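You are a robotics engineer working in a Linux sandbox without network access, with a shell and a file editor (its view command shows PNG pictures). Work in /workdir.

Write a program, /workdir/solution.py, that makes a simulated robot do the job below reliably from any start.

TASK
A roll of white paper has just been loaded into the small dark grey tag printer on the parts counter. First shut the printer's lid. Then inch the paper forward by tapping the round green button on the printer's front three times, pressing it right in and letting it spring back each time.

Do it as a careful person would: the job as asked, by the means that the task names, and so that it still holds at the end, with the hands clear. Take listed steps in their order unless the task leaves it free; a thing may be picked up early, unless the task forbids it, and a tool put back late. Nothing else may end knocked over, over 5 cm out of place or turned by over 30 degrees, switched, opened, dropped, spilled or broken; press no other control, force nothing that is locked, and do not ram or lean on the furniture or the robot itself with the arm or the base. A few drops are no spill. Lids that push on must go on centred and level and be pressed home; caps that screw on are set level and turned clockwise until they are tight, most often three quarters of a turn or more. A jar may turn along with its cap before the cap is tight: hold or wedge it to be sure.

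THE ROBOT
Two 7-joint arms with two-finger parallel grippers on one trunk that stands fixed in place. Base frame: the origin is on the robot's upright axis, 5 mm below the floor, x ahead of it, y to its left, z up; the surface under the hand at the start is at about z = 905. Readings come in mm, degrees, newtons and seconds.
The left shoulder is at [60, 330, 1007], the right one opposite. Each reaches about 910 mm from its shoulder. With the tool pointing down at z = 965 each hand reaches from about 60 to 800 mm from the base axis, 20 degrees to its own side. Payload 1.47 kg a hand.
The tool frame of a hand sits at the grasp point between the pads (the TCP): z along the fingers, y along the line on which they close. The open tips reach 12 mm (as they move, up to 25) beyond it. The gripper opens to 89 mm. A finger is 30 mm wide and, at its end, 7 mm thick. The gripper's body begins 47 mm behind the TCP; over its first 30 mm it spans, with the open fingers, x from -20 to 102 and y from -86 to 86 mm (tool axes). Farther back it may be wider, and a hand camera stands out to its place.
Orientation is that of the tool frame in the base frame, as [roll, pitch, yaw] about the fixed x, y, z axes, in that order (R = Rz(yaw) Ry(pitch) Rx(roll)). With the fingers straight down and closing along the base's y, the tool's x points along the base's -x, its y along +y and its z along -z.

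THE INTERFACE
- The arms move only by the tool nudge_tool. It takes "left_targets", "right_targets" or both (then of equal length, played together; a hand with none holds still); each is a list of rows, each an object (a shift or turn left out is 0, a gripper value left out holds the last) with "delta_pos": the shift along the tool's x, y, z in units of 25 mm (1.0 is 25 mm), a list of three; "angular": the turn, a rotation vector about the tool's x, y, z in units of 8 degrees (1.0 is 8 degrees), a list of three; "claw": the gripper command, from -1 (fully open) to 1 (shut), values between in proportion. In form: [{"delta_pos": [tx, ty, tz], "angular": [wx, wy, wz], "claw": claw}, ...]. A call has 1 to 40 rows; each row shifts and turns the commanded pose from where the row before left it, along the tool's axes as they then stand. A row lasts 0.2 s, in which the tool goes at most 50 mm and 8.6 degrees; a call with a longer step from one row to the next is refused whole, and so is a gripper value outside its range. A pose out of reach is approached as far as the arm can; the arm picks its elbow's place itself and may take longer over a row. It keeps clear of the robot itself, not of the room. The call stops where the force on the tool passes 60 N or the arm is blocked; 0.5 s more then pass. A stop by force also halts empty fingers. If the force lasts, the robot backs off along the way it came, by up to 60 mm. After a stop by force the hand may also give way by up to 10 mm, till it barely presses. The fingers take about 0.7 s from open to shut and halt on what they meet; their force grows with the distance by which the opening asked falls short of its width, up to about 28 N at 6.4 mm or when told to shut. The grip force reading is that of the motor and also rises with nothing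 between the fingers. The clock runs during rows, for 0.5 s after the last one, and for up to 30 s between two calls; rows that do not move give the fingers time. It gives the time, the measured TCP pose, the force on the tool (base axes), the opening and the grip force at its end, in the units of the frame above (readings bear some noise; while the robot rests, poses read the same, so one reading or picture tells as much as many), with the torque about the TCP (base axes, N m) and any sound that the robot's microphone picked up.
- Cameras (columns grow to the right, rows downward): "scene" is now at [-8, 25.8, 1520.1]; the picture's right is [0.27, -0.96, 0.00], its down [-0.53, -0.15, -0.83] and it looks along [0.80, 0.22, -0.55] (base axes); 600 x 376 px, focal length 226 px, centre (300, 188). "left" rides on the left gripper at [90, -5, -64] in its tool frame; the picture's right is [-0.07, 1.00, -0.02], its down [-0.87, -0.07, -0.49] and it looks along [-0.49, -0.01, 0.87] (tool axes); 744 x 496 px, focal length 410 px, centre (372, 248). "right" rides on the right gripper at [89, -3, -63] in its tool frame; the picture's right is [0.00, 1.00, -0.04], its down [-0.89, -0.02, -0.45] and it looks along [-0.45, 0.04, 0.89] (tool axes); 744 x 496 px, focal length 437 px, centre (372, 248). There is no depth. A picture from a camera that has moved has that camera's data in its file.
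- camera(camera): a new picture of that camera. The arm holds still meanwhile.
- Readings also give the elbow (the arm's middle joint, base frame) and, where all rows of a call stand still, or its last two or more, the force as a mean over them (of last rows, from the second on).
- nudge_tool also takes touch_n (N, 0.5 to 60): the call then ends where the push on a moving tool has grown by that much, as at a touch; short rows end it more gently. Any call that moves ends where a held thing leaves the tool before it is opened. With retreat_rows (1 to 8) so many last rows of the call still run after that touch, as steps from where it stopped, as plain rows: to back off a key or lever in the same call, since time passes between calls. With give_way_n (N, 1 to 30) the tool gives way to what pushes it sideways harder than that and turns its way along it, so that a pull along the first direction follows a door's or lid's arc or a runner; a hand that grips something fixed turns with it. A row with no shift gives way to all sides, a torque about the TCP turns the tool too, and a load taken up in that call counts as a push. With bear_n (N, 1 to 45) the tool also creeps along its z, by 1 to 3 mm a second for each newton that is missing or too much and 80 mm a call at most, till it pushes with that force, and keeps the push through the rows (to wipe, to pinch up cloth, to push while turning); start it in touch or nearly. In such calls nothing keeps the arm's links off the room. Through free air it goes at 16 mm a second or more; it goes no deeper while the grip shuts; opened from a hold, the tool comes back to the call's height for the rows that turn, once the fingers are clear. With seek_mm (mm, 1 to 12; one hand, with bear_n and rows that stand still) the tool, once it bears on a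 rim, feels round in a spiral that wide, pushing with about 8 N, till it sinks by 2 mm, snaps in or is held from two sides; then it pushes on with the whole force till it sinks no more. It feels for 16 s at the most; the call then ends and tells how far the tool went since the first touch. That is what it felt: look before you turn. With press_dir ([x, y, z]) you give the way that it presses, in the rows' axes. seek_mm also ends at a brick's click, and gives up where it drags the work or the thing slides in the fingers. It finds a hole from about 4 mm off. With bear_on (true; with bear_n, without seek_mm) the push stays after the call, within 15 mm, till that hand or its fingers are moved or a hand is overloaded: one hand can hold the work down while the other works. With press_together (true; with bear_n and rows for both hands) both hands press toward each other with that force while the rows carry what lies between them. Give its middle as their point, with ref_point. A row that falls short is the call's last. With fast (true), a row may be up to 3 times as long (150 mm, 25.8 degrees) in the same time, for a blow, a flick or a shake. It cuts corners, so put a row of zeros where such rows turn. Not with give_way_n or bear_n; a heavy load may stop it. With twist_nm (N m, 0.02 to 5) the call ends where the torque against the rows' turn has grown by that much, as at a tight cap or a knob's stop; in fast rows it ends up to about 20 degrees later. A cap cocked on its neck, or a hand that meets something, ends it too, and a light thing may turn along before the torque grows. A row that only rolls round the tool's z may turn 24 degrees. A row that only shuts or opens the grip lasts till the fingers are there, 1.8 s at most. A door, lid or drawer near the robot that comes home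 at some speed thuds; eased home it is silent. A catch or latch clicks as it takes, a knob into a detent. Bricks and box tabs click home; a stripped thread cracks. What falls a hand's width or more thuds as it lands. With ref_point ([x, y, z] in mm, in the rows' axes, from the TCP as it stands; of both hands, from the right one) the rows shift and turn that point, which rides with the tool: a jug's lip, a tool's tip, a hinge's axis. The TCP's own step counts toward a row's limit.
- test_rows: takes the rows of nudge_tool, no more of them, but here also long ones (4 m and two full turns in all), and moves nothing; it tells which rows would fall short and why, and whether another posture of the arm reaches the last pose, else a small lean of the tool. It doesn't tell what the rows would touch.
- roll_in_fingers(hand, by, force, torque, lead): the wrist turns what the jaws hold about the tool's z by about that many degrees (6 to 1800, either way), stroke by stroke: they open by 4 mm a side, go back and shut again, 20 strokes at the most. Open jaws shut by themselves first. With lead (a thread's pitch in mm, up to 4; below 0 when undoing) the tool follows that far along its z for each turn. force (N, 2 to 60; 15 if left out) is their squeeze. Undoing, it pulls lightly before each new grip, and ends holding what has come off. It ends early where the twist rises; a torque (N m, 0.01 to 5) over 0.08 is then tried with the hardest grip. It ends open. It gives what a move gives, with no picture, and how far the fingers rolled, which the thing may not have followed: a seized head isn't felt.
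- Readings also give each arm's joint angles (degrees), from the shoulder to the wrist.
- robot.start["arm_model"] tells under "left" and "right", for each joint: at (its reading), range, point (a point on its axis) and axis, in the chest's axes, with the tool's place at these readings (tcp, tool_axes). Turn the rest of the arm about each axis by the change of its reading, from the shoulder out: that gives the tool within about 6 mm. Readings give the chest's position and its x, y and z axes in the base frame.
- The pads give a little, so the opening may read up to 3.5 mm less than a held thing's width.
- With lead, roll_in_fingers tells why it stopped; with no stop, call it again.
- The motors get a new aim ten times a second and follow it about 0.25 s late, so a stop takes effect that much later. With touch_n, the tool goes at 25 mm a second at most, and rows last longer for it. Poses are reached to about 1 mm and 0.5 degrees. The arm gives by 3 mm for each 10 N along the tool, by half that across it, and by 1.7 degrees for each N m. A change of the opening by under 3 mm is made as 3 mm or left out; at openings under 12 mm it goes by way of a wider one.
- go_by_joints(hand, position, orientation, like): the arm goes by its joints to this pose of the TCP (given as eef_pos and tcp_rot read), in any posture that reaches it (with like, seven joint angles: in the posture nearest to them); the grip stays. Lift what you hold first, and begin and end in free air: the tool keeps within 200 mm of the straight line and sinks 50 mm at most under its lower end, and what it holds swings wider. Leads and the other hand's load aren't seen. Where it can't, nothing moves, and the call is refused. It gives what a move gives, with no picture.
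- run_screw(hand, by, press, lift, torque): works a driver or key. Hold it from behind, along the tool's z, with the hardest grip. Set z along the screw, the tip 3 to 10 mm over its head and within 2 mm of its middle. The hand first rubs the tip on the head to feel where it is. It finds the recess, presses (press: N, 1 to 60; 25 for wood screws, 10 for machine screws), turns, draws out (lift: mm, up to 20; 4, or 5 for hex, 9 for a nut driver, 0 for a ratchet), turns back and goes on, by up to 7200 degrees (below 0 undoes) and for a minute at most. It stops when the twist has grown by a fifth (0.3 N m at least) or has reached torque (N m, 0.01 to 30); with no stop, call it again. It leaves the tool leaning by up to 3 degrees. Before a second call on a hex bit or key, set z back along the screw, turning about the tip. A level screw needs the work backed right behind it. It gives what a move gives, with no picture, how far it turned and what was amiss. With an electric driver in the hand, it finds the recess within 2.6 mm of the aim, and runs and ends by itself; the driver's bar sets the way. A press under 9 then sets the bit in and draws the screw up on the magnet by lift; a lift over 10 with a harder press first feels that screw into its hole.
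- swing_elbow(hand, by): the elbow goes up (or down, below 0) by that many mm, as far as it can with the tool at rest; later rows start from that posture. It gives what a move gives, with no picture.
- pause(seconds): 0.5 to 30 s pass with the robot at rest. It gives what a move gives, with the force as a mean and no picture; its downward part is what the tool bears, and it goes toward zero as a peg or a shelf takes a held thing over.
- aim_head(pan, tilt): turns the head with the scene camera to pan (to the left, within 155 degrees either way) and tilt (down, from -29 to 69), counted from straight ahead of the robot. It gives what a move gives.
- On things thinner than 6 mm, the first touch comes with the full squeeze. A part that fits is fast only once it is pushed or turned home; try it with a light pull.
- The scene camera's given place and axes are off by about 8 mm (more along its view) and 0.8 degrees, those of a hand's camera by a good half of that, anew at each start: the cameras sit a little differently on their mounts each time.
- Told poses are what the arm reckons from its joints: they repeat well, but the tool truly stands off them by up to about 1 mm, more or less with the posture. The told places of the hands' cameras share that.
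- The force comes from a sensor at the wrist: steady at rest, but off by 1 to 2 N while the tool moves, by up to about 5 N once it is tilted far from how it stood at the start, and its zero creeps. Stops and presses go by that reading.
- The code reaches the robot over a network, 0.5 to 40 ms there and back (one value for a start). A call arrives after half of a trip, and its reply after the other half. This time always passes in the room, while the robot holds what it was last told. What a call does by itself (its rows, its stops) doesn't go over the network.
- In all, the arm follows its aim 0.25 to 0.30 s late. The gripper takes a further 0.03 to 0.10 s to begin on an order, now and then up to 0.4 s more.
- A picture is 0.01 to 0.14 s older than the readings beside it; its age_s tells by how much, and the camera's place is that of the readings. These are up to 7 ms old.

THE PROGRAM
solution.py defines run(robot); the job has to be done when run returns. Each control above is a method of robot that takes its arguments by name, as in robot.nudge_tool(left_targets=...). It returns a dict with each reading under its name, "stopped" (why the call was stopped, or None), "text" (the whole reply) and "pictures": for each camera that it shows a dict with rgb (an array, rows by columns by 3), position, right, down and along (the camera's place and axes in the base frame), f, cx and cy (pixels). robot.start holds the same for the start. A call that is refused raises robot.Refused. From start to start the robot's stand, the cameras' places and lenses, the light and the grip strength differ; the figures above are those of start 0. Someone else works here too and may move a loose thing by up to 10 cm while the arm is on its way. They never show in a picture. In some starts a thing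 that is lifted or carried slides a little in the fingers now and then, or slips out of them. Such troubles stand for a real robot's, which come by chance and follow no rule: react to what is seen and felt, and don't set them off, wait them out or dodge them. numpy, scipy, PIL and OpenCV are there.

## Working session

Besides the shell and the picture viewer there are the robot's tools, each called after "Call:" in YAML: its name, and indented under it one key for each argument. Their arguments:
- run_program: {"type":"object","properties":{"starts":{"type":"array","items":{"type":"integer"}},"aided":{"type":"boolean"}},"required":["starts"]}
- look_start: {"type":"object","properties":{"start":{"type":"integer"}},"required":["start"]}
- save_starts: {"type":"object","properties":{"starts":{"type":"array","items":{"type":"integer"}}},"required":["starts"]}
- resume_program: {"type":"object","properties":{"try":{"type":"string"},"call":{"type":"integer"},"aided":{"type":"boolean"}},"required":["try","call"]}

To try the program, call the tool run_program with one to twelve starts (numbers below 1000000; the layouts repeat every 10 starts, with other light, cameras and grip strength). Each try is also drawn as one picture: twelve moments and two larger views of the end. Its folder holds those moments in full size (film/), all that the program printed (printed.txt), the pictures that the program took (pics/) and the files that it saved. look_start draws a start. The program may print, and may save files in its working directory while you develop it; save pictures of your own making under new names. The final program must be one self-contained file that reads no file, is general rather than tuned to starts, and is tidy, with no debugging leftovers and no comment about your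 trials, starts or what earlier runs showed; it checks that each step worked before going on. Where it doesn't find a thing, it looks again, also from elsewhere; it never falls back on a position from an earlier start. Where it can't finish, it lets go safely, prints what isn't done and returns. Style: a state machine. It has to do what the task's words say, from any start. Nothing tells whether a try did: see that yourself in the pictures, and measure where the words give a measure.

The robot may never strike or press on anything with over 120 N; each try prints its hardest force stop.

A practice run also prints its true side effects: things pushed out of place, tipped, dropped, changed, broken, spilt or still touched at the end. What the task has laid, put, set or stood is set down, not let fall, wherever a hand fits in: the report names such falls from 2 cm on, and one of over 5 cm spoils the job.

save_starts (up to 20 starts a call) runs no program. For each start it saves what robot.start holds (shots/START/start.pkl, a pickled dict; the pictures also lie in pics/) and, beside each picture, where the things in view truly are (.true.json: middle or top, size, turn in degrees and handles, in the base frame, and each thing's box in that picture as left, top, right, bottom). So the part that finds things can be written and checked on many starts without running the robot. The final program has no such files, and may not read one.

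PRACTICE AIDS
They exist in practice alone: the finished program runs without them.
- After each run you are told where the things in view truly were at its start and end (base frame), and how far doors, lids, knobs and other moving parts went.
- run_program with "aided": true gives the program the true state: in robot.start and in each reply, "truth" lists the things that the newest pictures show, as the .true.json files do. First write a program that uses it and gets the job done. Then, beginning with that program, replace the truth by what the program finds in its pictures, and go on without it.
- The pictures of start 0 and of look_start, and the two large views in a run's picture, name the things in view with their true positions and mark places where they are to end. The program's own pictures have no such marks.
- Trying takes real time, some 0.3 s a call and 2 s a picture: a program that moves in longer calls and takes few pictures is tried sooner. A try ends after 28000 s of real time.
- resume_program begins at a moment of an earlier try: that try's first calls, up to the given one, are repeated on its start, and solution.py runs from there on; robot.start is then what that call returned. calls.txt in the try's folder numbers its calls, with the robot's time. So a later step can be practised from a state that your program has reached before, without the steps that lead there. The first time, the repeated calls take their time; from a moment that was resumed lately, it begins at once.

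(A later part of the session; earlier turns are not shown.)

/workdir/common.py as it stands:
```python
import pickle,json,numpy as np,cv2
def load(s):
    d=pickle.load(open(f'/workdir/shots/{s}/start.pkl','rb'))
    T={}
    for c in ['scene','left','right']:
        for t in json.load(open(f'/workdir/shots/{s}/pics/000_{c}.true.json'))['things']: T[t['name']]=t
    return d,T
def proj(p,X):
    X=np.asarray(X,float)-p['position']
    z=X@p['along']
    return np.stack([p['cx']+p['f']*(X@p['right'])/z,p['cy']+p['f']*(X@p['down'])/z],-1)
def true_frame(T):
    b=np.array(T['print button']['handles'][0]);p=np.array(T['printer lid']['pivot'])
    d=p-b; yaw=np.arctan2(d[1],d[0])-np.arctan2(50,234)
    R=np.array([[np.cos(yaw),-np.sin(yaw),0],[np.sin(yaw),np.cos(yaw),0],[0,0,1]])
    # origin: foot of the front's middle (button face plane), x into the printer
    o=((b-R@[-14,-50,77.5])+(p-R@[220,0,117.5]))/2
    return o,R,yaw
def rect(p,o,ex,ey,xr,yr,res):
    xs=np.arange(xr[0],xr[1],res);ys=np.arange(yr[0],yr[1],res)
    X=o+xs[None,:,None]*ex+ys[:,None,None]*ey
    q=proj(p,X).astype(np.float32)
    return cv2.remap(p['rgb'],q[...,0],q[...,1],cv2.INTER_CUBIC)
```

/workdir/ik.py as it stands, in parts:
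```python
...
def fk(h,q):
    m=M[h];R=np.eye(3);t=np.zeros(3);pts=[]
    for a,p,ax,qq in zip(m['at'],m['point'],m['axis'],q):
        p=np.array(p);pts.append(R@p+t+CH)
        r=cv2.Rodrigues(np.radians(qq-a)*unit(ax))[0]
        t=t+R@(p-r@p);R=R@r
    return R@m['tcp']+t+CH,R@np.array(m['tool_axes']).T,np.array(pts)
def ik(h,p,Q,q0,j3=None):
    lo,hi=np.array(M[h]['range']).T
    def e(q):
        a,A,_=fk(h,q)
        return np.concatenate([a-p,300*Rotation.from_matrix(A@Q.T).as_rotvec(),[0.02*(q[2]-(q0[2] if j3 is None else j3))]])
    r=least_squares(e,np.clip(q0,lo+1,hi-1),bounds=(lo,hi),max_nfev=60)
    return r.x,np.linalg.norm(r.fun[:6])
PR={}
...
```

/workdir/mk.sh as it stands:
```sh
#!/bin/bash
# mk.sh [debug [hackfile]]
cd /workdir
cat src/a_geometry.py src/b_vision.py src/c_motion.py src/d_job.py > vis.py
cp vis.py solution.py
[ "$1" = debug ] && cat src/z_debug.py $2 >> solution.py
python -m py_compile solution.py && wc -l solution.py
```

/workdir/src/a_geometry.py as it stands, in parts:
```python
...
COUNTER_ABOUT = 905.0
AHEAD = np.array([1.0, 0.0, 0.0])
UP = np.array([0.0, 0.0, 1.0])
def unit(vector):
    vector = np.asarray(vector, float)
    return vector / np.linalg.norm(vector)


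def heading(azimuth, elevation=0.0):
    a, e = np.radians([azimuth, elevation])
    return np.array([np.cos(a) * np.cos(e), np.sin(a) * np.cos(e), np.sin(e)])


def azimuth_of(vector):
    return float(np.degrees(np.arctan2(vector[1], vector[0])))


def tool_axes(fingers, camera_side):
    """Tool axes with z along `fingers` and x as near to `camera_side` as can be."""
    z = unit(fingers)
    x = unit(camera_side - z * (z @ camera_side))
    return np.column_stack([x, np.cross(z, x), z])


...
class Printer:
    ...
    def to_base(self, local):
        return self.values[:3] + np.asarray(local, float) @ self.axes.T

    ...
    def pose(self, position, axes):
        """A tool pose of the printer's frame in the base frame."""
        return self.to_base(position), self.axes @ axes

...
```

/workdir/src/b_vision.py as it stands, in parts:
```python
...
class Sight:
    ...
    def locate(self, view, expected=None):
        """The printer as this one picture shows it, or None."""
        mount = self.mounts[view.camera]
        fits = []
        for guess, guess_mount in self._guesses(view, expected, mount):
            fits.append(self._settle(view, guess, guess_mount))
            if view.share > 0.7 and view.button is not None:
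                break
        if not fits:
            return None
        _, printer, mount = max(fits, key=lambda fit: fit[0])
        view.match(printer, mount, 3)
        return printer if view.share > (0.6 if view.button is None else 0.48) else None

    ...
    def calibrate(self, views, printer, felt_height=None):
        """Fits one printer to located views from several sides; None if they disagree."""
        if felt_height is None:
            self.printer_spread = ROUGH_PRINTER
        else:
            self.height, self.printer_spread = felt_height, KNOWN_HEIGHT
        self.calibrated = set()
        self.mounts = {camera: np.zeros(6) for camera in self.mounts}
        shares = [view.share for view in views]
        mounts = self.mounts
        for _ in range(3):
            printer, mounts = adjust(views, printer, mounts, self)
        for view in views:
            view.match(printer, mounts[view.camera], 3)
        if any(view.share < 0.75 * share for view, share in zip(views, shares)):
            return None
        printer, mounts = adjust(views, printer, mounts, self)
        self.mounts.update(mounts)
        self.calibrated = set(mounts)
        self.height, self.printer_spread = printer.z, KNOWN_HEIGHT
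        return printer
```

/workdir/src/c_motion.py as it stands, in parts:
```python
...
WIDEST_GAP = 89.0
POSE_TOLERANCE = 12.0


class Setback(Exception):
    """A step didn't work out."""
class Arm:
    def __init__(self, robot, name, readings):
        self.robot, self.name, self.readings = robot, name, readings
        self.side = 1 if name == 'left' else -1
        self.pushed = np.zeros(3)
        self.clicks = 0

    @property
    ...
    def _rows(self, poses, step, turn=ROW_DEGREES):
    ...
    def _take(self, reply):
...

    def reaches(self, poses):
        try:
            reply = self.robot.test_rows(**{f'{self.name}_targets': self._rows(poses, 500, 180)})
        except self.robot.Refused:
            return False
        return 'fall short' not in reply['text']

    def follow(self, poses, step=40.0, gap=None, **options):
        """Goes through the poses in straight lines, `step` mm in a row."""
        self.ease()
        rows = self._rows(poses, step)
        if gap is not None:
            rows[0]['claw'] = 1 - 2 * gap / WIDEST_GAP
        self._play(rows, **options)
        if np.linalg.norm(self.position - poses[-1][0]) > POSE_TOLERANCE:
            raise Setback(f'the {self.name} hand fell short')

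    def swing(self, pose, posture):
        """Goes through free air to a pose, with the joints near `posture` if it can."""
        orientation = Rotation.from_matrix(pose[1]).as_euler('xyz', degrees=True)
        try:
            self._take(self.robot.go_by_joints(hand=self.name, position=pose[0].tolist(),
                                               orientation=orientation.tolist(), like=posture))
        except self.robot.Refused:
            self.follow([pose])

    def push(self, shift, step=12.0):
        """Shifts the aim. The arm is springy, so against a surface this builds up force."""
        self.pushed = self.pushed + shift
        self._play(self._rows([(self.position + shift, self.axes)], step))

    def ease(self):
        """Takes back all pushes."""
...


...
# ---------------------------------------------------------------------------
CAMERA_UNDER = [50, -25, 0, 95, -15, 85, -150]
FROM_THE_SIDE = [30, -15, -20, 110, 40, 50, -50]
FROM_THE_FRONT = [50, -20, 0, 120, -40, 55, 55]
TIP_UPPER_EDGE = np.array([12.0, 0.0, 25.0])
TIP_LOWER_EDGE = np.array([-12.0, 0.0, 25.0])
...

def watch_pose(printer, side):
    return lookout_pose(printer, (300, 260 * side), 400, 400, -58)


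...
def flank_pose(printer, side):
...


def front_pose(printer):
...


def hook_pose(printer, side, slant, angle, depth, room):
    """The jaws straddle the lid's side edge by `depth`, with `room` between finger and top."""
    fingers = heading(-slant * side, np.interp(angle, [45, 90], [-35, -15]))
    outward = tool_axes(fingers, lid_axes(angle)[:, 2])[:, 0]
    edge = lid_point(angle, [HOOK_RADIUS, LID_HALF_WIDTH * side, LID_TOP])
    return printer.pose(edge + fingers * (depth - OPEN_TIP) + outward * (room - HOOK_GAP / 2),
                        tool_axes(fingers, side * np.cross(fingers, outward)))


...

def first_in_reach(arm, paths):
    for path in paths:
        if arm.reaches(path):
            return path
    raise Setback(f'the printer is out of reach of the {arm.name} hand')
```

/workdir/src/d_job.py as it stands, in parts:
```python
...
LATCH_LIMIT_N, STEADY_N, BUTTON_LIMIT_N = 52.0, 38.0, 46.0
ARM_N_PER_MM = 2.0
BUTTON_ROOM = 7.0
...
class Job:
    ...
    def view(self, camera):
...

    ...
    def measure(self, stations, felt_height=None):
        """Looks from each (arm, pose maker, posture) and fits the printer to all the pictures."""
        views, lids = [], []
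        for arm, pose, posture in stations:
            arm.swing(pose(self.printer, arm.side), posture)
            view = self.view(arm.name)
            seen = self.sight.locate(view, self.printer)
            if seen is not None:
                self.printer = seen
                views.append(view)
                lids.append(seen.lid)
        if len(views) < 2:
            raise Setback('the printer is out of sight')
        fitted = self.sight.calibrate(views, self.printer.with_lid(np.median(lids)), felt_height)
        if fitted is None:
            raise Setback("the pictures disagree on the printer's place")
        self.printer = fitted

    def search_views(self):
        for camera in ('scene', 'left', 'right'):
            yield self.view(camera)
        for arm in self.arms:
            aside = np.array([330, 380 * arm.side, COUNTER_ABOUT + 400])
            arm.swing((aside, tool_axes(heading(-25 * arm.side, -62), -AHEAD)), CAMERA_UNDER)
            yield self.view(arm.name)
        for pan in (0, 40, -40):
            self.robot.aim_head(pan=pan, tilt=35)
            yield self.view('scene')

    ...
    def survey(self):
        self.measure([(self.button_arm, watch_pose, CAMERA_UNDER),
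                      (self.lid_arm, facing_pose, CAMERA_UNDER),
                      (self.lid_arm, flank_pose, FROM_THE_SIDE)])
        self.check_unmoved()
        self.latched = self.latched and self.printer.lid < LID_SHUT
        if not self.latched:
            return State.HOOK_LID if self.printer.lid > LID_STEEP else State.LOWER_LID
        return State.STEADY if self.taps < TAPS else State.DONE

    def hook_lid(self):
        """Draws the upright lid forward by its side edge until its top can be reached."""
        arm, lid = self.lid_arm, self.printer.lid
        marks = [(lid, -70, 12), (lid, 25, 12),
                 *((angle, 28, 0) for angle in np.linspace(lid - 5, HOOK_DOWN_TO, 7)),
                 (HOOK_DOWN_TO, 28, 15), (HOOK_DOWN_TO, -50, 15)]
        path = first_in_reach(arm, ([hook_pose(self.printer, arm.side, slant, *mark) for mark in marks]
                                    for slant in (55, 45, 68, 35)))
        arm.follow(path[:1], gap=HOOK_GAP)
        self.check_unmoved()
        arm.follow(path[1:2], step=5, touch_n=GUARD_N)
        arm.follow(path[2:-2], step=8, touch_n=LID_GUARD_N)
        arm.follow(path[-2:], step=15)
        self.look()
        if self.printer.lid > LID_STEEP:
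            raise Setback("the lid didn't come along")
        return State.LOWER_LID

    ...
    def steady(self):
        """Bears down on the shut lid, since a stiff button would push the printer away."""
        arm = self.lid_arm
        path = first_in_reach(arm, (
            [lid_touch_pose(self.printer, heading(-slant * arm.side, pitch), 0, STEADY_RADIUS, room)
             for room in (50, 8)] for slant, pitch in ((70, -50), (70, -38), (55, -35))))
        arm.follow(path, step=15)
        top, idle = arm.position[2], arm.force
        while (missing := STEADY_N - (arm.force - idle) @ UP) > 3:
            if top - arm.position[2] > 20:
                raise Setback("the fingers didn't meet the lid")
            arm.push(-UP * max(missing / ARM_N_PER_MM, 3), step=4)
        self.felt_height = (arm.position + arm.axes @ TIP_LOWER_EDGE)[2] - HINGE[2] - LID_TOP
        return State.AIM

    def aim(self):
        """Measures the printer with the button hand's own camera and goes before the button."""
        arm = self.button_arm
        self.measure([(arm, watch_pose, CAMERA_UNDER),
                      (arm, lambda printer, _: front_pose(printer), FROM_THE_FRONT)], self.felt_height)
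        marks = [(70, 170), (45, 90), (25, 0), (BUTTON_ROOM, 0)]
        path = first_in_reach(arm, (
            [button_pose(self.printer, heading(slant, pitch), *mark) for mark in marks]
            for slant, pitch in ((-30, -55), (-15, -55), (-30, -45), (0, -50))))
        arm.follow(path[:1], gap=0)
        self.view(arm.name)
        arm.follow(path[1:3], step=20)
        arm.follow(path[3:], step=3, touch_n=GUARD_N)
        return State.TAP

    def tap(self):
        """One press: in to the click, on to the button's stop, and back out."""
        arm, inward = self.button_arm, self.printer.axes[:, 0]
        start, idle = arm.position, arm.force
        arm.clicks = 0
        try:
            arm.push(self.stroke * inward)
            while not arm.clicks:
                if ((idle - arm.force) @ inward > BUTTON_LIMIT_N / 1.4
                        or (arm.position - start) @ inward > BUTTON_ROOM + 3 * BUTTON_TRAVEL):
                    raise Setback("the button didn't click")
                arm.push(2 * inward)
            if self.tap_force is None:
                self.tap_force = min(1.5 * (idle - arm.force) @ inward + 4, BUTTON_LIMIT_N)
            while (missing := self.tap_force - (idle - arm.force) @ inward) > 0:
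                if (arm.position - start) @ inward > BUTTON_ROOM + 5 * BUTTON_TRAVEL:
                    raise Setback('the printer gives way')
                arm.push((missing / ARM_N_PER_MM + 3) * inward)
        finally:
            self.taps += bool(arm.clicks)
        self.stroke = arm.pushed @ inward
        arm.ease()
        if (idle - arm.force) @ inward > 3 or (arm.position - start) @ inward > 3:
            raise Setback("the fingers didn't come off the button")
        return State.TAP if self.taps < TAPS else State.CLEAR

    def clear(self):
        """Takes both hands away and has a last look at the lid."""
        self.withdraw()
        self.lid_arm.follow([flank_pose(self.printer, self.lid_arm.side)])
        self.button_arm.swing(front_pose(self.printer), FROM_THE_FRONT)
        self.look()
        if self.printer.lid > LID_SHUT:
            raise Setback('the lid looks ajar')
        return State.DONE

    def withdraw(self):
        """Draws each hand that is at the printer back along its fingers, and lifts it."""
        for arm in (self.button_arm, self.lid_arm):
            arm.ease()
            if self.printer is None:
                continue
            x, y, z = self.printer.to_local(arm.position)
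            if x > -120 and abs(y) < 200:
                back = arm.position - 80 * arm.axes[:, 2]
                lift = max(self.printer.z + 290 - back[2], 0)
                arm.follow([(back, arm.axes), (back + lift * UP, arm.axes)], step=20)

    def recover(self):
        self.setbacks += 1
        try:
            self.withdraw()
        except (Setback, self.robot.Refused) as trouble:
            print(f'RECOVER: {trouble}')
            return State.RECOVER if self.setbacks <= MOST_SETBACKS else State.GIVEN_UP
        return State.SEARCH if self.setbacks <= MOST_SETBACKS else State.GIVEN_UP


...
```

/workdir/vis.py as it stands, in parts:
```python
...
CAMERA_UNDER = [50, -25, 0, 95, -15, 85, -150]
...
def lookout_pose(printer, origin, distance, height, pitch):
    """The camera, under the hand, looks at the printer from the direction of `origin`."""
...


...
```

View /workdir/runs/007_start7/film.png

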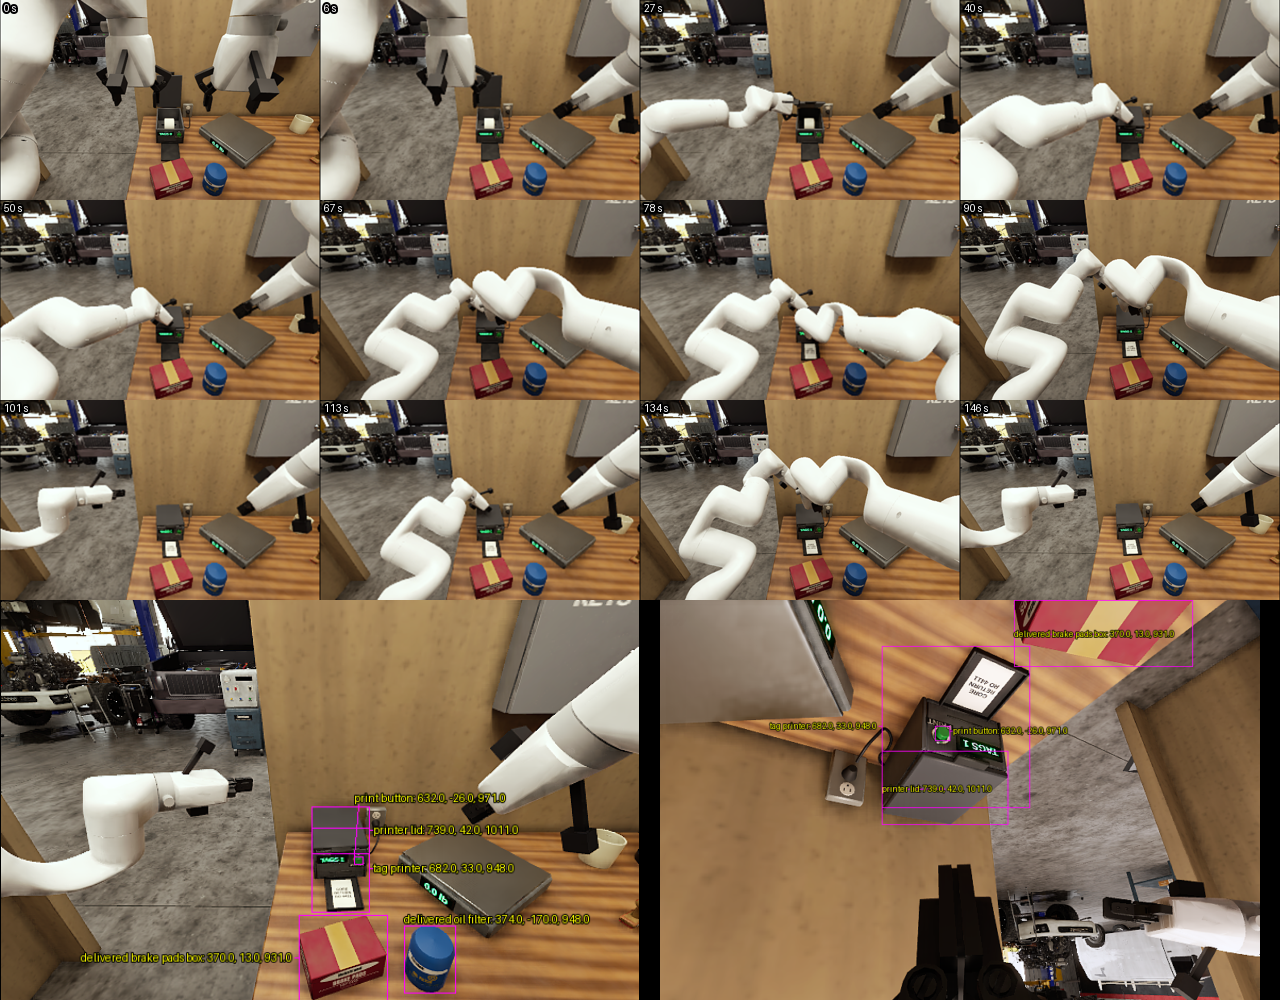

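```bash
cd /workdir && cat > t4.py <<'E'
from ik import *
for s in (0,7,8,4,2,6):
    P=PR[s]
    for org,dist,pitch,roll in (((300,-260),400,-58,0),((300,-260),400,-58,-25),((300,-260),400,-58,25),((300,-260),400,-58,45),((200,-260),380,-60,25)):
        p,Q=lookout_pose(P,org,dist,400,pitch)
        eye=p+Q@[90,0,-64];al=Q@[-0.46,0,0.89]
        r=Rotation.from_rotvec(unit(al)*roll,degrees=True).as_matrix()
        Q2=r@Q;p2=p
        q,e=ik('right',p2,Q2,np.array(CAMERA_UNDER,float))
        print(s,org,roll,p2,q,round(e,1),fk('right',q)[2][3])
E
python t4.py
```

```text
0 (300, -260) 0 [ 340. -225. 1304.] [  70.  -52.  -20.  106.  -22.   91. -175.] 0.0 [  10. -524. 1227.]
0 (300, -260) -25 [ 340. -225. 1304.] [ 151.  -70.   -7.  103.  -78.  145. -158.] 0.0 [ 287. -450. 1157.]
0 (300, -260) 25 [ 340. -225. 1304.] [  44.  -45.  -19.  106.    6.   87. -175.] 0.0 [ -53. -462. 1249.]
0 (300, -260) 45 [ 340. -225. 1304.] [  19.  -41.  -15.  108.   28.   91. -175.] 0.0 [ -80. -392. 1262.]
0 (200, -260) 25 [ 326. -174. 1304.] [  17.  -42.   -2.  107.   19.   87. -175.] 0.0 [ -88. -378. 1261.]
7 (300, -260) 0 [ 375. -204. 1294.] [  65.  -45.  -21.  107.  -19.   84. -175.] 0.0 [   3. -495. 1248.]
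7 (300, -260) -25 [ 375. -204. 1294.] [ 141.  -69.  -16.  104.  -77.  133. -160.] 0.0 [ 267. -479. 1161.]
7 (300, -260) 25 [ 375. -204. 1294.] [  37.  -40.  -16.  108.    9.   81. -175.] 0.0 [ -49. -432. 1265.]
7 (300, -260) 45 [ 375. -204. 1294.] [  11.  -37.   -8.  109.   32.   85. -175.] 0.0 [ -71. -362. 1272.]
7 (200, -260) 25 [ 370. -159. 1294.] [  17.  -36.   -0.  107.   19.   81. -173.] 0.0 [ -66. -368. 1274.]
8 (300, -260) 0 [ 376. -195. 1308.] [  73.  -45.  -24.  102.  -22.   87. -175.] 0.0 [  30. -501. 1249.]
8 (300, -260) -25 [ 376. -195. 1308.] [ 151.  -69.  -13.  101.  -83.  140. -162.] 0.0 [ 290. -442. 1159.]
8 (300, -260) 25 [ 376. -195. 1308.] [  45.  -38.  -20.  103.    7.   83. -175.] 0.0 [ -28. -442. 1268.]
8 (300, -260) 45 [ 376. -195. 1308.] [  17.  -34.  -11.  105.   31.   87. -175.] 0.0 [ -54. -375. 1278.]
8 (200, -260) 25 [ 365. -148. 1308.] [  19.  -34.   -0.  103.   19.   83. -174.] 0.0 [ -55. -369. 1279.]
4 (300, -260) 0 [ 414. -166. 1300.] [  76.  -39.  -29.  100.  -22.   82. -175.] 0.0 [  49. -478. 1265.]
4 (300, -260) -25 [ 414. -166. 1300.] [ 158.  -71.  -17.   99.  -93.  141. -165.] 0.0 [ 308. -412. 1149.]
4 (300, -260) 25 [ 414. -166. 1300.] [  46.  -31.  -21.  101.    9.   79. -175.] 0.0 [  -4. -422. 1283.]
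4 (300, -260) 45 [ 414. -166. 1300.] [  14.  -28.   -7.  103.   34.   83. -175.] 0.0 [ -28. -358. 1290.]
4 (200, -260) 25 [ 406. -122. 1300.] [  21.  -27.   -0.  100.   18.   79. -173.] 0.0 [ -22. -361. 1292.]
2 (300, -260) 0 [ 467. -140. 1294.] [  79.  -29.  -36.   95.  -20.   77. -175.] 0.0 [  70. -438. 1284.]
2 (300, -260) -25 [ 467. -140. 1294.] [ 143.  -62.  -33.   94.  -83.  119. -167.] 0.0 [ 266. -452. 1184.]
2 (300, -260) 25 [ 467. -140. 1294.] [  42.  -21.  -20.   96.   12.   74. -175.] 0.0 [  27. -384. 1298.]
2 (300, -260) 45 [ 467. -140. 1294.] [  10.  -20.   -1.   98.   35.   77. -172.] 0.0 [   9. -341. 1300.]
2 (200, -260) 25 [ 466. -101. 1294.] [  22.  -17.   -0.   93.   17.   75. -170.] 0.0 [  26. -344. 1302.]
6 (300, -260) 0 [ 412. -161. 1292.] [  78.  -40.  -30.  102.  -23.   81. -175.] 0.0 [  54. -487. 1260.]
6 (300, -260) -25 [ 412. -161. 1292.] [ 154.  -71.  -19.  101.  -88.  135. -165.] 0.0 [ 302. -431. 1148.]
6 (300, -260) 25 [ 412. -161. 1292.] [  50.  -33.  -23.  103.    7.   77. -175.] 0.0 [   0. -433. 1280.]
6 (300, -260) 45 [ 412. -161. 1292.] [  21.  -29.  -10.  105.   31.   81. -175.] 0.0 [ -27. -373. 1288.]
6 (200, -260) 25 [ 402. -116. 1292.] [  22.  -28.   -0.  102.   19.   78. -174.] 0.0 [ -25. -364. 1290.]
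```

```bash
cd /workdir && cat > t4.py <<'E'
from ik import *
for y,az in ((200,0),(200,-10),(230,0)):
  for h,sd in (('left',1),('right',-1)):
    q,e=ik(h,np.array([360,y*sd,1310.]),tool_axes(heading(az*sd,-68),heading(-150*sd)),np.array([30,-20,0,90,0,80,-140.]));print(h,y,az,q,e,fk(h,q)[2][3])
def look(P,org,dist,height,roll):
    m=P.to_base([100,0,110]);eye=m-dist*heading(azimuth_of(m[:2]-org))+(height-110)*UP
    Q=tool_axes(m-eye,-UP)@Rotation.from_euler('ZY',[roll,28],degrees=True).as_matrix()
    return eye-Q@[90,0,-64],Q
for s in (0,7,8,4,2,6):
    P=PR[s]
    for h,org,dist,hh,roll in (('right',(300,-260),500,400,50),('right',(300,-260),500,400,70),('right',(300,-260),500,400,90),('left',(100,120),420,330,0),('left',(100,120),420,330,-40),('left',(100,120),420,330,-70)):
        p,Q=look(P,org,dist,hh,roll)
        q,e=ik(h,p,Q,np.array(CAMERA_UNDER,float))
        print(s,h,roll,p,q,round(e,1),fk(h,q)[2][3],fk(h,q)[2][4])
E
python t4.py
```

```text
left 200 0 [  33.  -29.    0.   92.  -12.   98. -119.] 1.3891871697585763e-13 [ -21.  382. 1289.]
right 200 0 [  33.  -29.    0.   92.  -12.   98. -119.] 3.4271435177551663e-13 [ -21. -382. 1289.]
left 200 -10 [  29.  -30.    0.   93.   -7.   96. -121.] 1.074477279570506e-12 [ -30.  379. 1286.]
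right 200 -10 [  29.  -30.    0.   93.   -7.   96. -121.] 1.3978788324641832e-12 [ -30. -379. 1286.]
left 230 0 [  26.  -31.    0.   94.  -10.   98. -125.] 3.167195851701771e-13 [ -37.  378. 1284.]
right 230 0 [  26.  -31.    0.   94.  -10.   98. -125.] 9.650009903267062e-13 [ -37. -378. 1284.]
0 right 50 [ 366. -252. 1282.] [  24.  -40.  -23.  110.   27.   88. -175.] 0.0 [ -69. -411. 1263.] [ 239. -420. 1433.]
0 right 70 [ 366. -264. 1270.] [  -4.  -36.  -14.  115.   47.   97. -175.] 0.0 [ -70. -333. 1275.] [ 237. -441. 1406.]
0 right 90 [ 362. -272. 1255.] [ -10.  -39.  -16.  124.   54.   96. -164.] 0.0 [ -83. -320. 1268.] [ 224. -461. 1364.]
0 left 0 [ 335.   85. 1232.] [  57.  -36.    0.  117.  -26.   77. -131.] 0.0 [ -12.  440. 1274.] [ 165.  168. 1408.]
0 left -40 [ 334.  117. 1222.] [  40.  -53.    0.  135.   -4.   55. -118.] 0.0 [ -97.  461. 1223.] [ 155.  251. 1350.]
0 left -70 [ 327.  133. 1204.] [  34.  -67.    0.  152.    9.   39. -104.] 0.0 [-147.  469. 1169.] [ 130.  283. 1277.]
7 right 50 [ 399. -234. 1271.] [  18.  -36.  -17.  112.   31.   82. -175.] 0.0 [ -60. -384. 1274.] [ 259. -390. 1422.]
7 right 70 [ 398. -245. 1259.] [ -14.  -34.   -5.  117.   52.   92. -175.] 0.0 [ -59. -305. 1279.] [ 255. -411. 1395.]
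7 right 90 [ 393. -252. 1244.] [ -13.  -38.   -9.  127.   58.   89. -163.] 0.0 [ -78. -307. 1270.] [ 240. -430. 1352.]
7 left 0 [ 390.   79. 1221.] [  48.  -30.   -0.  115.  -23.   69. -137.] 0.0 [  -8.  406. 1287.] [ 214.  156. 1394.]
7 left -40 [ 389.  111. 1211.] [  33.  -45.   -0.  133.    1.   48. -125.] 0.0 [ -81.  423. 1252.] [ 203.  236. 1339.]
7 left -70 [ 382.  127. 1193.] [  30.  -56.   -0.  150.   17.   31. -114.] 0.0 [-125.  435. 1215.] [ 177.  264. 1270.]
8 right 50 [ 402. -223. 1285.] [  24.  -33.  -20.  107.   30.   84. -175.] 0.0 [ -42. -395. 1279.] [ 272. -388. 1436.]
8 right 70 [ 402. -234. 1273.] [ -11.  -31.   -6.  113.   52.   94. -175.] 0.0 [ -45. -316. 1285.] [ 270. -410. 1409.]
8 right 90 [ 397. -242. 1258.] [ -13.  -34.   -8.  122.   59.   93. -164.] 0.0 [ -61. -309. 1278.] [ 257. -430. 1366.]
8 left 0 [ 372.   94. 1235.] [  50.  -33.    0.  114.  -24.   74. -133.] 0.0 [ -13.  418. 1282.] [ 195.  166. 1410.]
8 left -40 [ 369.  126. 1225.] [  34.  -49.   -0.  133.   -2.   53. -120.] 0.0 [ -94.  435. 1239.] [ 181.  248. 1353.]
8 left -70 [ 361.  142. 1207.] [  29.  -61.    0.  150.   11.   36. -107.] 0.0 [-142.  444. 1193.] [ 154.  277. 1281.]
4 right 50 [ 439. -194. 1278.] [  23.  -27.  -18.  105.   32.   80. -175.] 0.0 [ -15. -380. 1291.] [ 307. -358. 1429.]
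4 right 70 [ 439. -206. 1266.] [  -7.  -27.   -3.  112.   53.   87. -173.] 0.0 [ -25. -322. 1292.] [ 304. -381. 1400.]
4 right 90 [ 434. -213. 1251.] [ -11.  -31.   -4.  121.   62.   85. -163.] 0.0 [ -42. -314. 1286.] [ 290. -399. 1359.]
4 left 0 [ 413.  104. 1228.] [  44.  -29.   -0.  113.  -23.   70. -136.] 0.0 [  -9.  396. 1289.] [ 231.  166. 1401.]
4 left -40 [ 409.  136. 1218.] [  29.  -44.   -0.  131.   -0.   49. -124.] 0.0 [ -84.  410. 1255.] [ 213.  245. 1346.]
4 left -70 [ 400.  151. 1200.] [  25.  -55.    0.  148.   16.   31. -112.] 0.0 [-129.  419. 1219.] [ 185.  271. 1276.]
2 right 50 [ 491. -170. 1272.] [  13.  -19.   -8.  101.   37.   76. -175.] 0.0 [  19. -347. 1301.] [ 348. -324. 1423.]
2 right 70 [ 490. -181. 1260.] [  -3.  -21.   -1.  109.   52.   77. -169.] 0.0 [   5. -328. 1300.] [ 344. -349. 1390.]
2 right 90 [ 484. -188. 1245.] [  -7.  -25.   -0.  119.   64.   75. -161.] 0.0 [ -16. -320. 1295.] [ 328. -365. 1350.]
2 left 0 [ 483.  106. 1222.] [  36.  -19.   -0.  107.  -20.   64. -142.] 0.0 [  21.  358. 1301.] [ 296.  159. 1392.]
2 left -40 [ 479.  138. 1212.] [  23.  -32.   -0.  125.    5.   43. -131.] 0.0 [ -41.  374. 1284.] [ 277.  236. 1340.]
2 left -70 [ 470.  153. 1194.] [  21.  -40.   -0.  141.   25.   25. -124.] 0.0 [ -79.  385. 1264.] [ 248.  256. 1275.]
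6 right 50 [ 438. -188. 1269.] [  30.  -28.  -22.  107.   30.   78. -175.] 0.0 [ -12. -394. 1289.] [ 311. -356. 1420.]
6 right 70 [ 438. -200. 1257.] [  -7.  -26.   -3.  112.   53.   87. -175.] 0.0 [ -22. -322. 1293.] [ 310. -378. 1393.]
6 right 90 [ 434. -208. 1242.] [  -9.  -30.   -4.  122.   62.   85. -165.] 0.0 [ -39. -318. 1287.] [ 297. -397. 1352.]
6 left 0 [ 402.  112. 1219.] [  45.  -32.   -0.  116.  -24.   71. -134.] 0.0 [ -17.  406. 1284.] [ 220.  172. 1393.]
6 left -40 [ 397.  144. 1209.] [  29.  -47.   -0.  135.   -2.   49. -121.] 0.0 [ -95.  418. 1245.] [ 200.  251. 1337.]
6 left -70 [ 388.  159. 1191.] [  25.  -59.    0.  151.   13.   32. -109.] 0.0 [-142.  425. 1204.] [ 171.  278. 1266.]
```

```bash
cd /workdir && python - <<'E'
s=open('src/c_motion.py').read()
s=s.replace('''        self.pushed = np.zeros(3)
        self.clicks = 0
''','''        self.station = None
        self.pushed = np.zeros(3)
        self.clicks = 0
''')
a=s.index("    def swing(");b=s.index("    def push(")
s=s[:a]+'''    def go_home(self, outward=200.0):
        """Goes through free air into a posture from which all later poses can be reached."""
        self.station = None
        position = np.array([360, outward * self.side, COUNTER_ABOUT + 400])
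        axes = tool_axes(heading(-10 * self.side, -68), heading(-150 * self.side))
        orientation = Rotation.from_matrix(axes).as_euler('xyz', degrees=True)
        try:
            self._take(self.robot.go_by_joints(hand=self.name, position=position.tolist(),
                                               orientation=orientation.tolist(), like=HOME_JOINTS))
        except self.robot.Refused:
            self.follow([(position, axes)])

    def take_station(self, poses):
        """Goes to the first of the poses that is in reach. `back_out` returns there."""
        path = self.choose(self._way_to(*pose) for pose in poses)
        self.station = None
        self.follow(path)
        self.station = path[-1]

    def _way_to(self, goal, axes):
        """To bring the camera from under the hand on top, the wrist has to roll inward."""
        if self.axes[2, 0] > 0 or axes[2, 0] < 0:
            return [(goal, axes)]
        third = (goal - self.position) / 3
        return [(goal - 2 * third, tool_axes(-UP, heading(-100 * self.side))),
                (goal - third, tool_axes(heading(azimuth_of(axes[:, 2]), -60), UP)),
                (goal, axes)]

    def back_out(self):
        """Lets go, draws the hand back along its fingers, lifts it and returns to its station."""
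        self.ease()
        if self.station is not None and np.linalg.norm(self.position - self.station[0]) > POSE_TOLERANCE:
            back = self.position - 70 * self.axes[:, 2]
            lift = max(self.station[0][2] - 50 - back[2], 0)
            self.follow([(back, self.axes), (back + lift * UP, self.axes), self.station], step=25)

'''+s[b:]
a=s.index("    def reaches(");b=s.index("    def follow(")
s=s[:a]+'''    def choose(self, paths):
        """The first of the paths that is in reach all the way."""
        for path in paths:
            reply = self.robot.test_rows(**{f'{self.name}_targets': self._rows(path, 80, 20)})
            if 'fall short' not in reply['text']:
                return path
        raise Setback(f"the {self.name} hand can't reach its place")

'''+s[b:]
a=s.index("\n\ndef first_in_reach")
s=s[:a]+"\n"
a=s.index("CAMERA_UNDER =");b=s.index("TIP_UPPER_EDGE =")
s=s[:a]+s[b:]
s=s.replace("POSE_TOLERANCE = 12.0\n","POSE_TOLERANCE = 12.0\nHOME_JOINTS = [29, -30, 0, 93, -7, 96, -121]\n")
a=s.index("def watch_pose");b=s.index("def hook_pose")
s=s[:a]+'''def watch_poses(printer, side):
    return [lookout_pose(printer, (x, 260 * side), 400, height, -58)
            for x, height in ((300, 400), (200, 380), (80, 350))]


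def facing_poses(printer, side):
    return [lookout_pose(printer, (100, y * side), 310, 330, -52) for y in (120, 220, 330)]


def flank_poses(printer, side):
    return [printer.pose([x, y * side, 340], tool_axes(heading(-slant * side, -12), UP))
            for x, y, slant in ((-30, 240, 55), (-80, 210, 45), (-130, 160, 35))]


def front_poses(printer, side):
    return [printer.pose([x, y * side, 290], tool_axes(heading(-slant * side, pitch), UP))
            for x, y, slant, pitch in ((-150, 40, 0, -35), (-130, 80, 20, -35), (-110, 40, 0, -45))]


'''+s[b:]
open('src/c_motion.py','w').write(s)

s=open('src/d_job.py').read()
s=s.replace("first_in_reach(arm, (\n","arm.choose((\n").replace("first_in_reach(arm, (","arm.choose((")
s=s.replace('''"""Looks from each (arm, pose maker, posture) and fits the printer to all the pictures."""''','''"""Looks from each (arm, pose maker) in turn and fits the printer to all the pictures."""''')
s=s.replace('''        for arm, pose, posture in stations:
            arm.swing(pose(self.printer, arm.side), posture)
''','''        for arm, make_poses in stations:
            poses = make_poses(self.printer, arm.side)
            first = self.setbacks % len(poses)  # Each new attempt looks from elsewhere.
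            arm.take_station(poses[first:] + poses[:first])
''')
s=s.replace('''            aside = np.array([330, 380 * arm.side, COUNTER_ABOUT + 400])
            arm.swing((aside, tool_axes(heading(-25 * arm.side, -62), -AHEAD)), CAMERA_UNDER)
''','''            arm.go_home(outward=360)
''')
s=s.replace('''        self.measure([(self.button_arm, watch_pose, CAMERA_UNDER),
                      (self.lid_arm, facing_pose, CAMERA_UNDER),
                      (self.lid_arm, flank_pose, FROM_THE_SIDE)])
''','''        for arm in self.arms:
            arm.go_home()
        self.measure([(self.button_arm, watch_poses), (self.lid_arm, facing_poses),
                      (self.lid_arm, flank_poses)])
''')
s=s.replace('''        self.measure([(arm, watch_pose, CAMERA_UNDER),
                      (arm, lambda printer, _: front_pose(printer), FROM_THE_FRONT)], self.felt_height)
''','''        self.measure([(arm, watch_poses), (arm, front_poses)], self.felt_height)
''')
s=s.replace('''        self.lid_arm.follow([flank_pose(self.printer, self.lid_arm.side)])
        self.button_arm.swing(front_pose(self.printer), FROM_THE_FRONT)
''','')
a=s.index('        """Draws each hand');b=s.index("    def recover")
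s=s[:a]+'''        self.button_arm.back_out()
        self.lid_arm.back_out()

'''+s[b:]
s=s.replace('''        self.felt_height = (arm''','''        for _ in range(3):
            arm.push(-(STEADY_N * UP + HOLD_BACK_N * self.printer.axes[:, 0] - (arm.force - idle)) / ARM_N_PER_MM, step=4)
        self.felt_height = (arm''')
s=s.replace("ARM_N_PER_MM = 2.0","HOLD_BACK_N = 10.0\nARM_N_PER_MM = 2.0")
s=s.replace("min(1.5 * (idle - arm.force) @ inward + 4, BUTTON_LIMIT_N)","min(1.45 * (idle - arm.force) @ inward + 3, BUTTON_LIMIT_N)")
s=s.replace("arm.push((missing / ARM_N_PER_MM + 3) * inward)","arm.push((missing / ARM_N_PER_MM + 2.5) * inward, step=6)")
s=s.replace("arm.push(self.stroke * inward)","arm.push(self.stroke * inward, step=6)")
open('src/d_job.py','w').write(s)
s=open('src/b_vision.py').read()
s=s.replace("view.share > (0.6 if view.button is None else 0.48)","view.share > (0.52 if view.button is None else 0.45)")
open('src/b_vision.py','w').write(s)
E
./mk.sh debug
```

```text
886 solution.py
```

Call:
run_program:
  starts: [7,12,26]
  aided: true

```text
start 7: the program ran to its end; ended at 299 s after 254 calls; force stops 0; side effects: none; picture: runs/008_start7/film.png
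truly, at the start (base frame, mm): printer lid middle [826.0, 46.0, 1123.0], turned to 95.0 degrees (shut 0.0, open 95.0); print button middle [592.0, -25.0, 971.0], slid to -0.0 (shut 0.0, open 4.0); delivered oil filter middle [374.0, -170.0, 948.0], turned -117.0 degrees; delivered brake pads box middle [370.0, 13.0, 931.0], turned -67.0 degrees
truly, at the end (base frame, mm): printer lid middle [704.0, 35.0, 1016.0], turned to 2.6 degrees (shut 0.0, open 95.0); print button middle [592.0, -25.0, 971.0], slid to -0.0 (shut 0.0, open 4.0); delivered oil filter middle [374.0, -170.0, 948.0], turned -117.0 degrees; roll of tag paper middle [711.0, 36.0, 941.0], turned -85.0 degrees; tag printer middle [647.0, 30.0, 948.0], turned -85.0 degrees; delivered brake pads box middle [370.0, 13.0, 931.0], turned -67.0 degrees
truly, parts that move: printer lid turns from 0 (shut) to 95 (open) degrees: 95 at the start, 1.7 to 95 on the way, 2.6 at the end; print button slides from 0 (shut) to 4 (open) mm: -0 at the start, -0 to -0 on the way, -0 at the end; scale pan slides from 0 (shut) to 3 (open) mm: -0 at the start, -0 to -0 on the way, -0 at the end
cal [-0.2 -1.3 -4.3  0.3 -0.3]
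LATCH_LID: the left arm stopped: stopped in row 1 (left hand): the arm was blocked; the commanded pose is now the measured one
cal [ 1.8 -1.1 -3.5  0.2  0. ]
LATCH_LID: the left arm stopped: stopped in row 1 (left hand): the arm was blocked; the commanded pose is now the measured one
cal [ 2.4 -1.6 -3.8  0.2  0.1]
LATCH_LID: the left arm stopped: stopped in row 1 (left hand): the arm was blocked; the commanded pose is now the measured one
cal [ 1.2 -2.9 -1.   0.3 -0.1]
LATCH_LID: the left arm stopped: stopped in row 1 (left hand): the arm was blocked; the commanded pose is now the measured one
cal [ 2.9 -2.6 -1.4  0.2 -0. ]
LATCH_LID: the left arm stopped: stopped in row 1 (left hand): the arm was blocked; the commanded pose is now the measured one
cal [ 1.7 -1.  -4.5  0.2  0.1]
LATCH_LID: the left arm stopped: stopped in row 1 (left hand): the arm was blocked; the commanded pose is now the measured one
cal [ 1.4 -2.7 -3.5  0.  -0.1]
LATCH_LID: the left arm stopped: stopped in row 1 (left hand): the arm was blocked; the commanded pose is now the measured one
Not finished: the lid is not shut, and 0 of 3 taps are done.

start 12: the program ran to its end; ended at 168 s after 124 calls; force stops 0; side effects: none; picture: runs/008_start12/film.png
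truly, at the start (base frame, mm): printer lid middle [875.0, 195.0, 1124.0], turned to 95.0 degrees (shut 0.0, open 95.0); print button middle [762.0, -22.0, 972.0], slid to -0.0 (shut 0.0, open 4.0)
truly, at the end (base frame, mm): printer lid middle [813.0, 119.0, 1082.0], turned to 38.0 degrees (shut 0.0, open 95.0); print button middle [762.0, -22.0, 972.0], slid to -0.0 (shut 0.0, open 4.0); delivered brake pads box middle [548.0, -98.0, 933.0], turned -63.0 degrees; roll of tag paper middle [802.0, 106.0, 942.0], turned -39.0 degrees; tag printer middle [761.0, 55.0, 950.0], turned -39.0 degrees; oil filter middle [727.0, -182.0, 950.0], turned 97.0 degrees
truly, parts that move: printer lid turns from 0 (shut) to 95 (open) degrees: 95 at the start, 38 to 95 on the way, 38 at the end; print button slides from 0 (shut) to 4 (open) mm: -0 at the start, -0 to -0 on the way, -0 at the end
cal [ 0.9 -0.2 -0.7  0.3  0.2]
LOWER_LID: the left hand can't reach its place
cal [ 2.4 -0.7 -1.7  0.5  0. ]
LOWER_LID: the left hand can't reach its place
cal [ 2.3 -1.4 -1.6  0.6  0. ]
LOWER_LID: the left hand can't reach its place
cal [ 2.6 -0.7 -1.8  0.5  0.1]
LOWER_LID: the left hand can't reach its place
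cal [ 2.8 -0.7 -1.6  0.5  0. ]
LOWER_LID: the left hand can't reach its place
cal [ 2.4 -1.3 -1.9  0.6  0. ]
LOWER_LID: the left hand can't reach its place
cal [ 2.4 -1.  -2.4  0.4  0.1]
LOWER_LID: the left hand can't reach its place
Not finished: the lid is not shut, and 0 of 3 taps are done.

start 26: the program ran to its end; ended at 283 s after 177 calls; force stops 0; side effects: none; picture: runs/008_start26/film.png
truly, at the start (base frame, mm): printer lid middle [802.0, 198.0, 1121.0], turned to 95.0 degrees (shut 0.0, open 95.0); print button middle [670.0, -8.0, 969.0], slid to -0.0 (shut 0.0, open 4.0); brake cleaner can cap middle [591.0, -161.0, 1082.0], turned 128.0 degrees; delivered brake pads box middle [442.0, -105.0, 930.0], turned -34.0 degrees; brake cleaner can middle [591.0, -161.0, 990.0], turned 128.0 degrees
truly, at the end (base frame, mm): printer lid middle [716.0, 110.0, 1010.0], turned to -0.0 degrees (shut 0.0, open 95.0); print button middle [670.0, -8.0, 969.0], slid to -0.0 (shut 0.0, open 4.0); brake cleaner can cap middle [591.0, -161.0, 1082.0], turned 128.0 degrees; brake cleaner can middle [591.0, -161.0, 990.0], turned 128.0 degrees; delivered brake pads box middle [442.0, -105.0, 930.0], turned -34.0 degrees; tag printer middle [676.0, 69.0, 947.0], turned -44.0 degrees; delivered oil filter middle [683.0, -243.0, 947.0], turned -74.0 degrees
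truly, parts that move: printer lid turns from 0 (shut) to 95 (open) degrees: 95 at the start, -0 to 95 on the way, -0 at the end; print button slides from 0 (shut) to 4 (open) mm: -0 at the start, -0 to -0 on the way, -0 at the end; scale pan slides from 0 (shut) to 3 (open) mm: -0 at the start, -0 to -0 on the way, -0 at the end
cal [ 0.7  0.2 -3.8 -0.3 -0.4]
STEADY: the left arm stopped: stopped in row 1 (left hand): the arm was blocked; the commanded pose is now the measured one
cal [ 0.4  0.5 -0.2 -0.2  0.1]
STEADY: the left arm stopped: stopped in row 1 (left hand): the arm was blocked; the commanded pose is now the measured one
cal [ 1.9  0.  -0.9  0.   0.1]
STEADY: the left arm stopped: stopped in row 1 (left hand): the arm was blocked; the commanded pose is now the measured one
cal [ 1.6 -1.  -0.4  0.1  0.1]
STEADY: the left arm stopped: stopped in row 1 (left hand): the arm was blocked; the commanded pose is now the measured one
cal [ 0.2  0.2  0.  -0.2  0.1]
STEADY: the left arm stopped: stopped in row 1 (left hand): the arm was blocked; the commanded pose is now the measured one
cal [ 1.8 -0.3 -0.6 -0.   0. ]
STEADY: the left arm stopped: stopped in row 1 (left hand): the arm was blocked; the commanded pose is now the measured one
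cal [ 1.4 -0.7 -0.3  0.1  0.1]
STEADY: the left arm stopped: stopped in row 2 (left hand): the arm was blocked; the commanded pose is now the measured one
Not finished: the lid is shut, and 0 of 3 taps are done.
```

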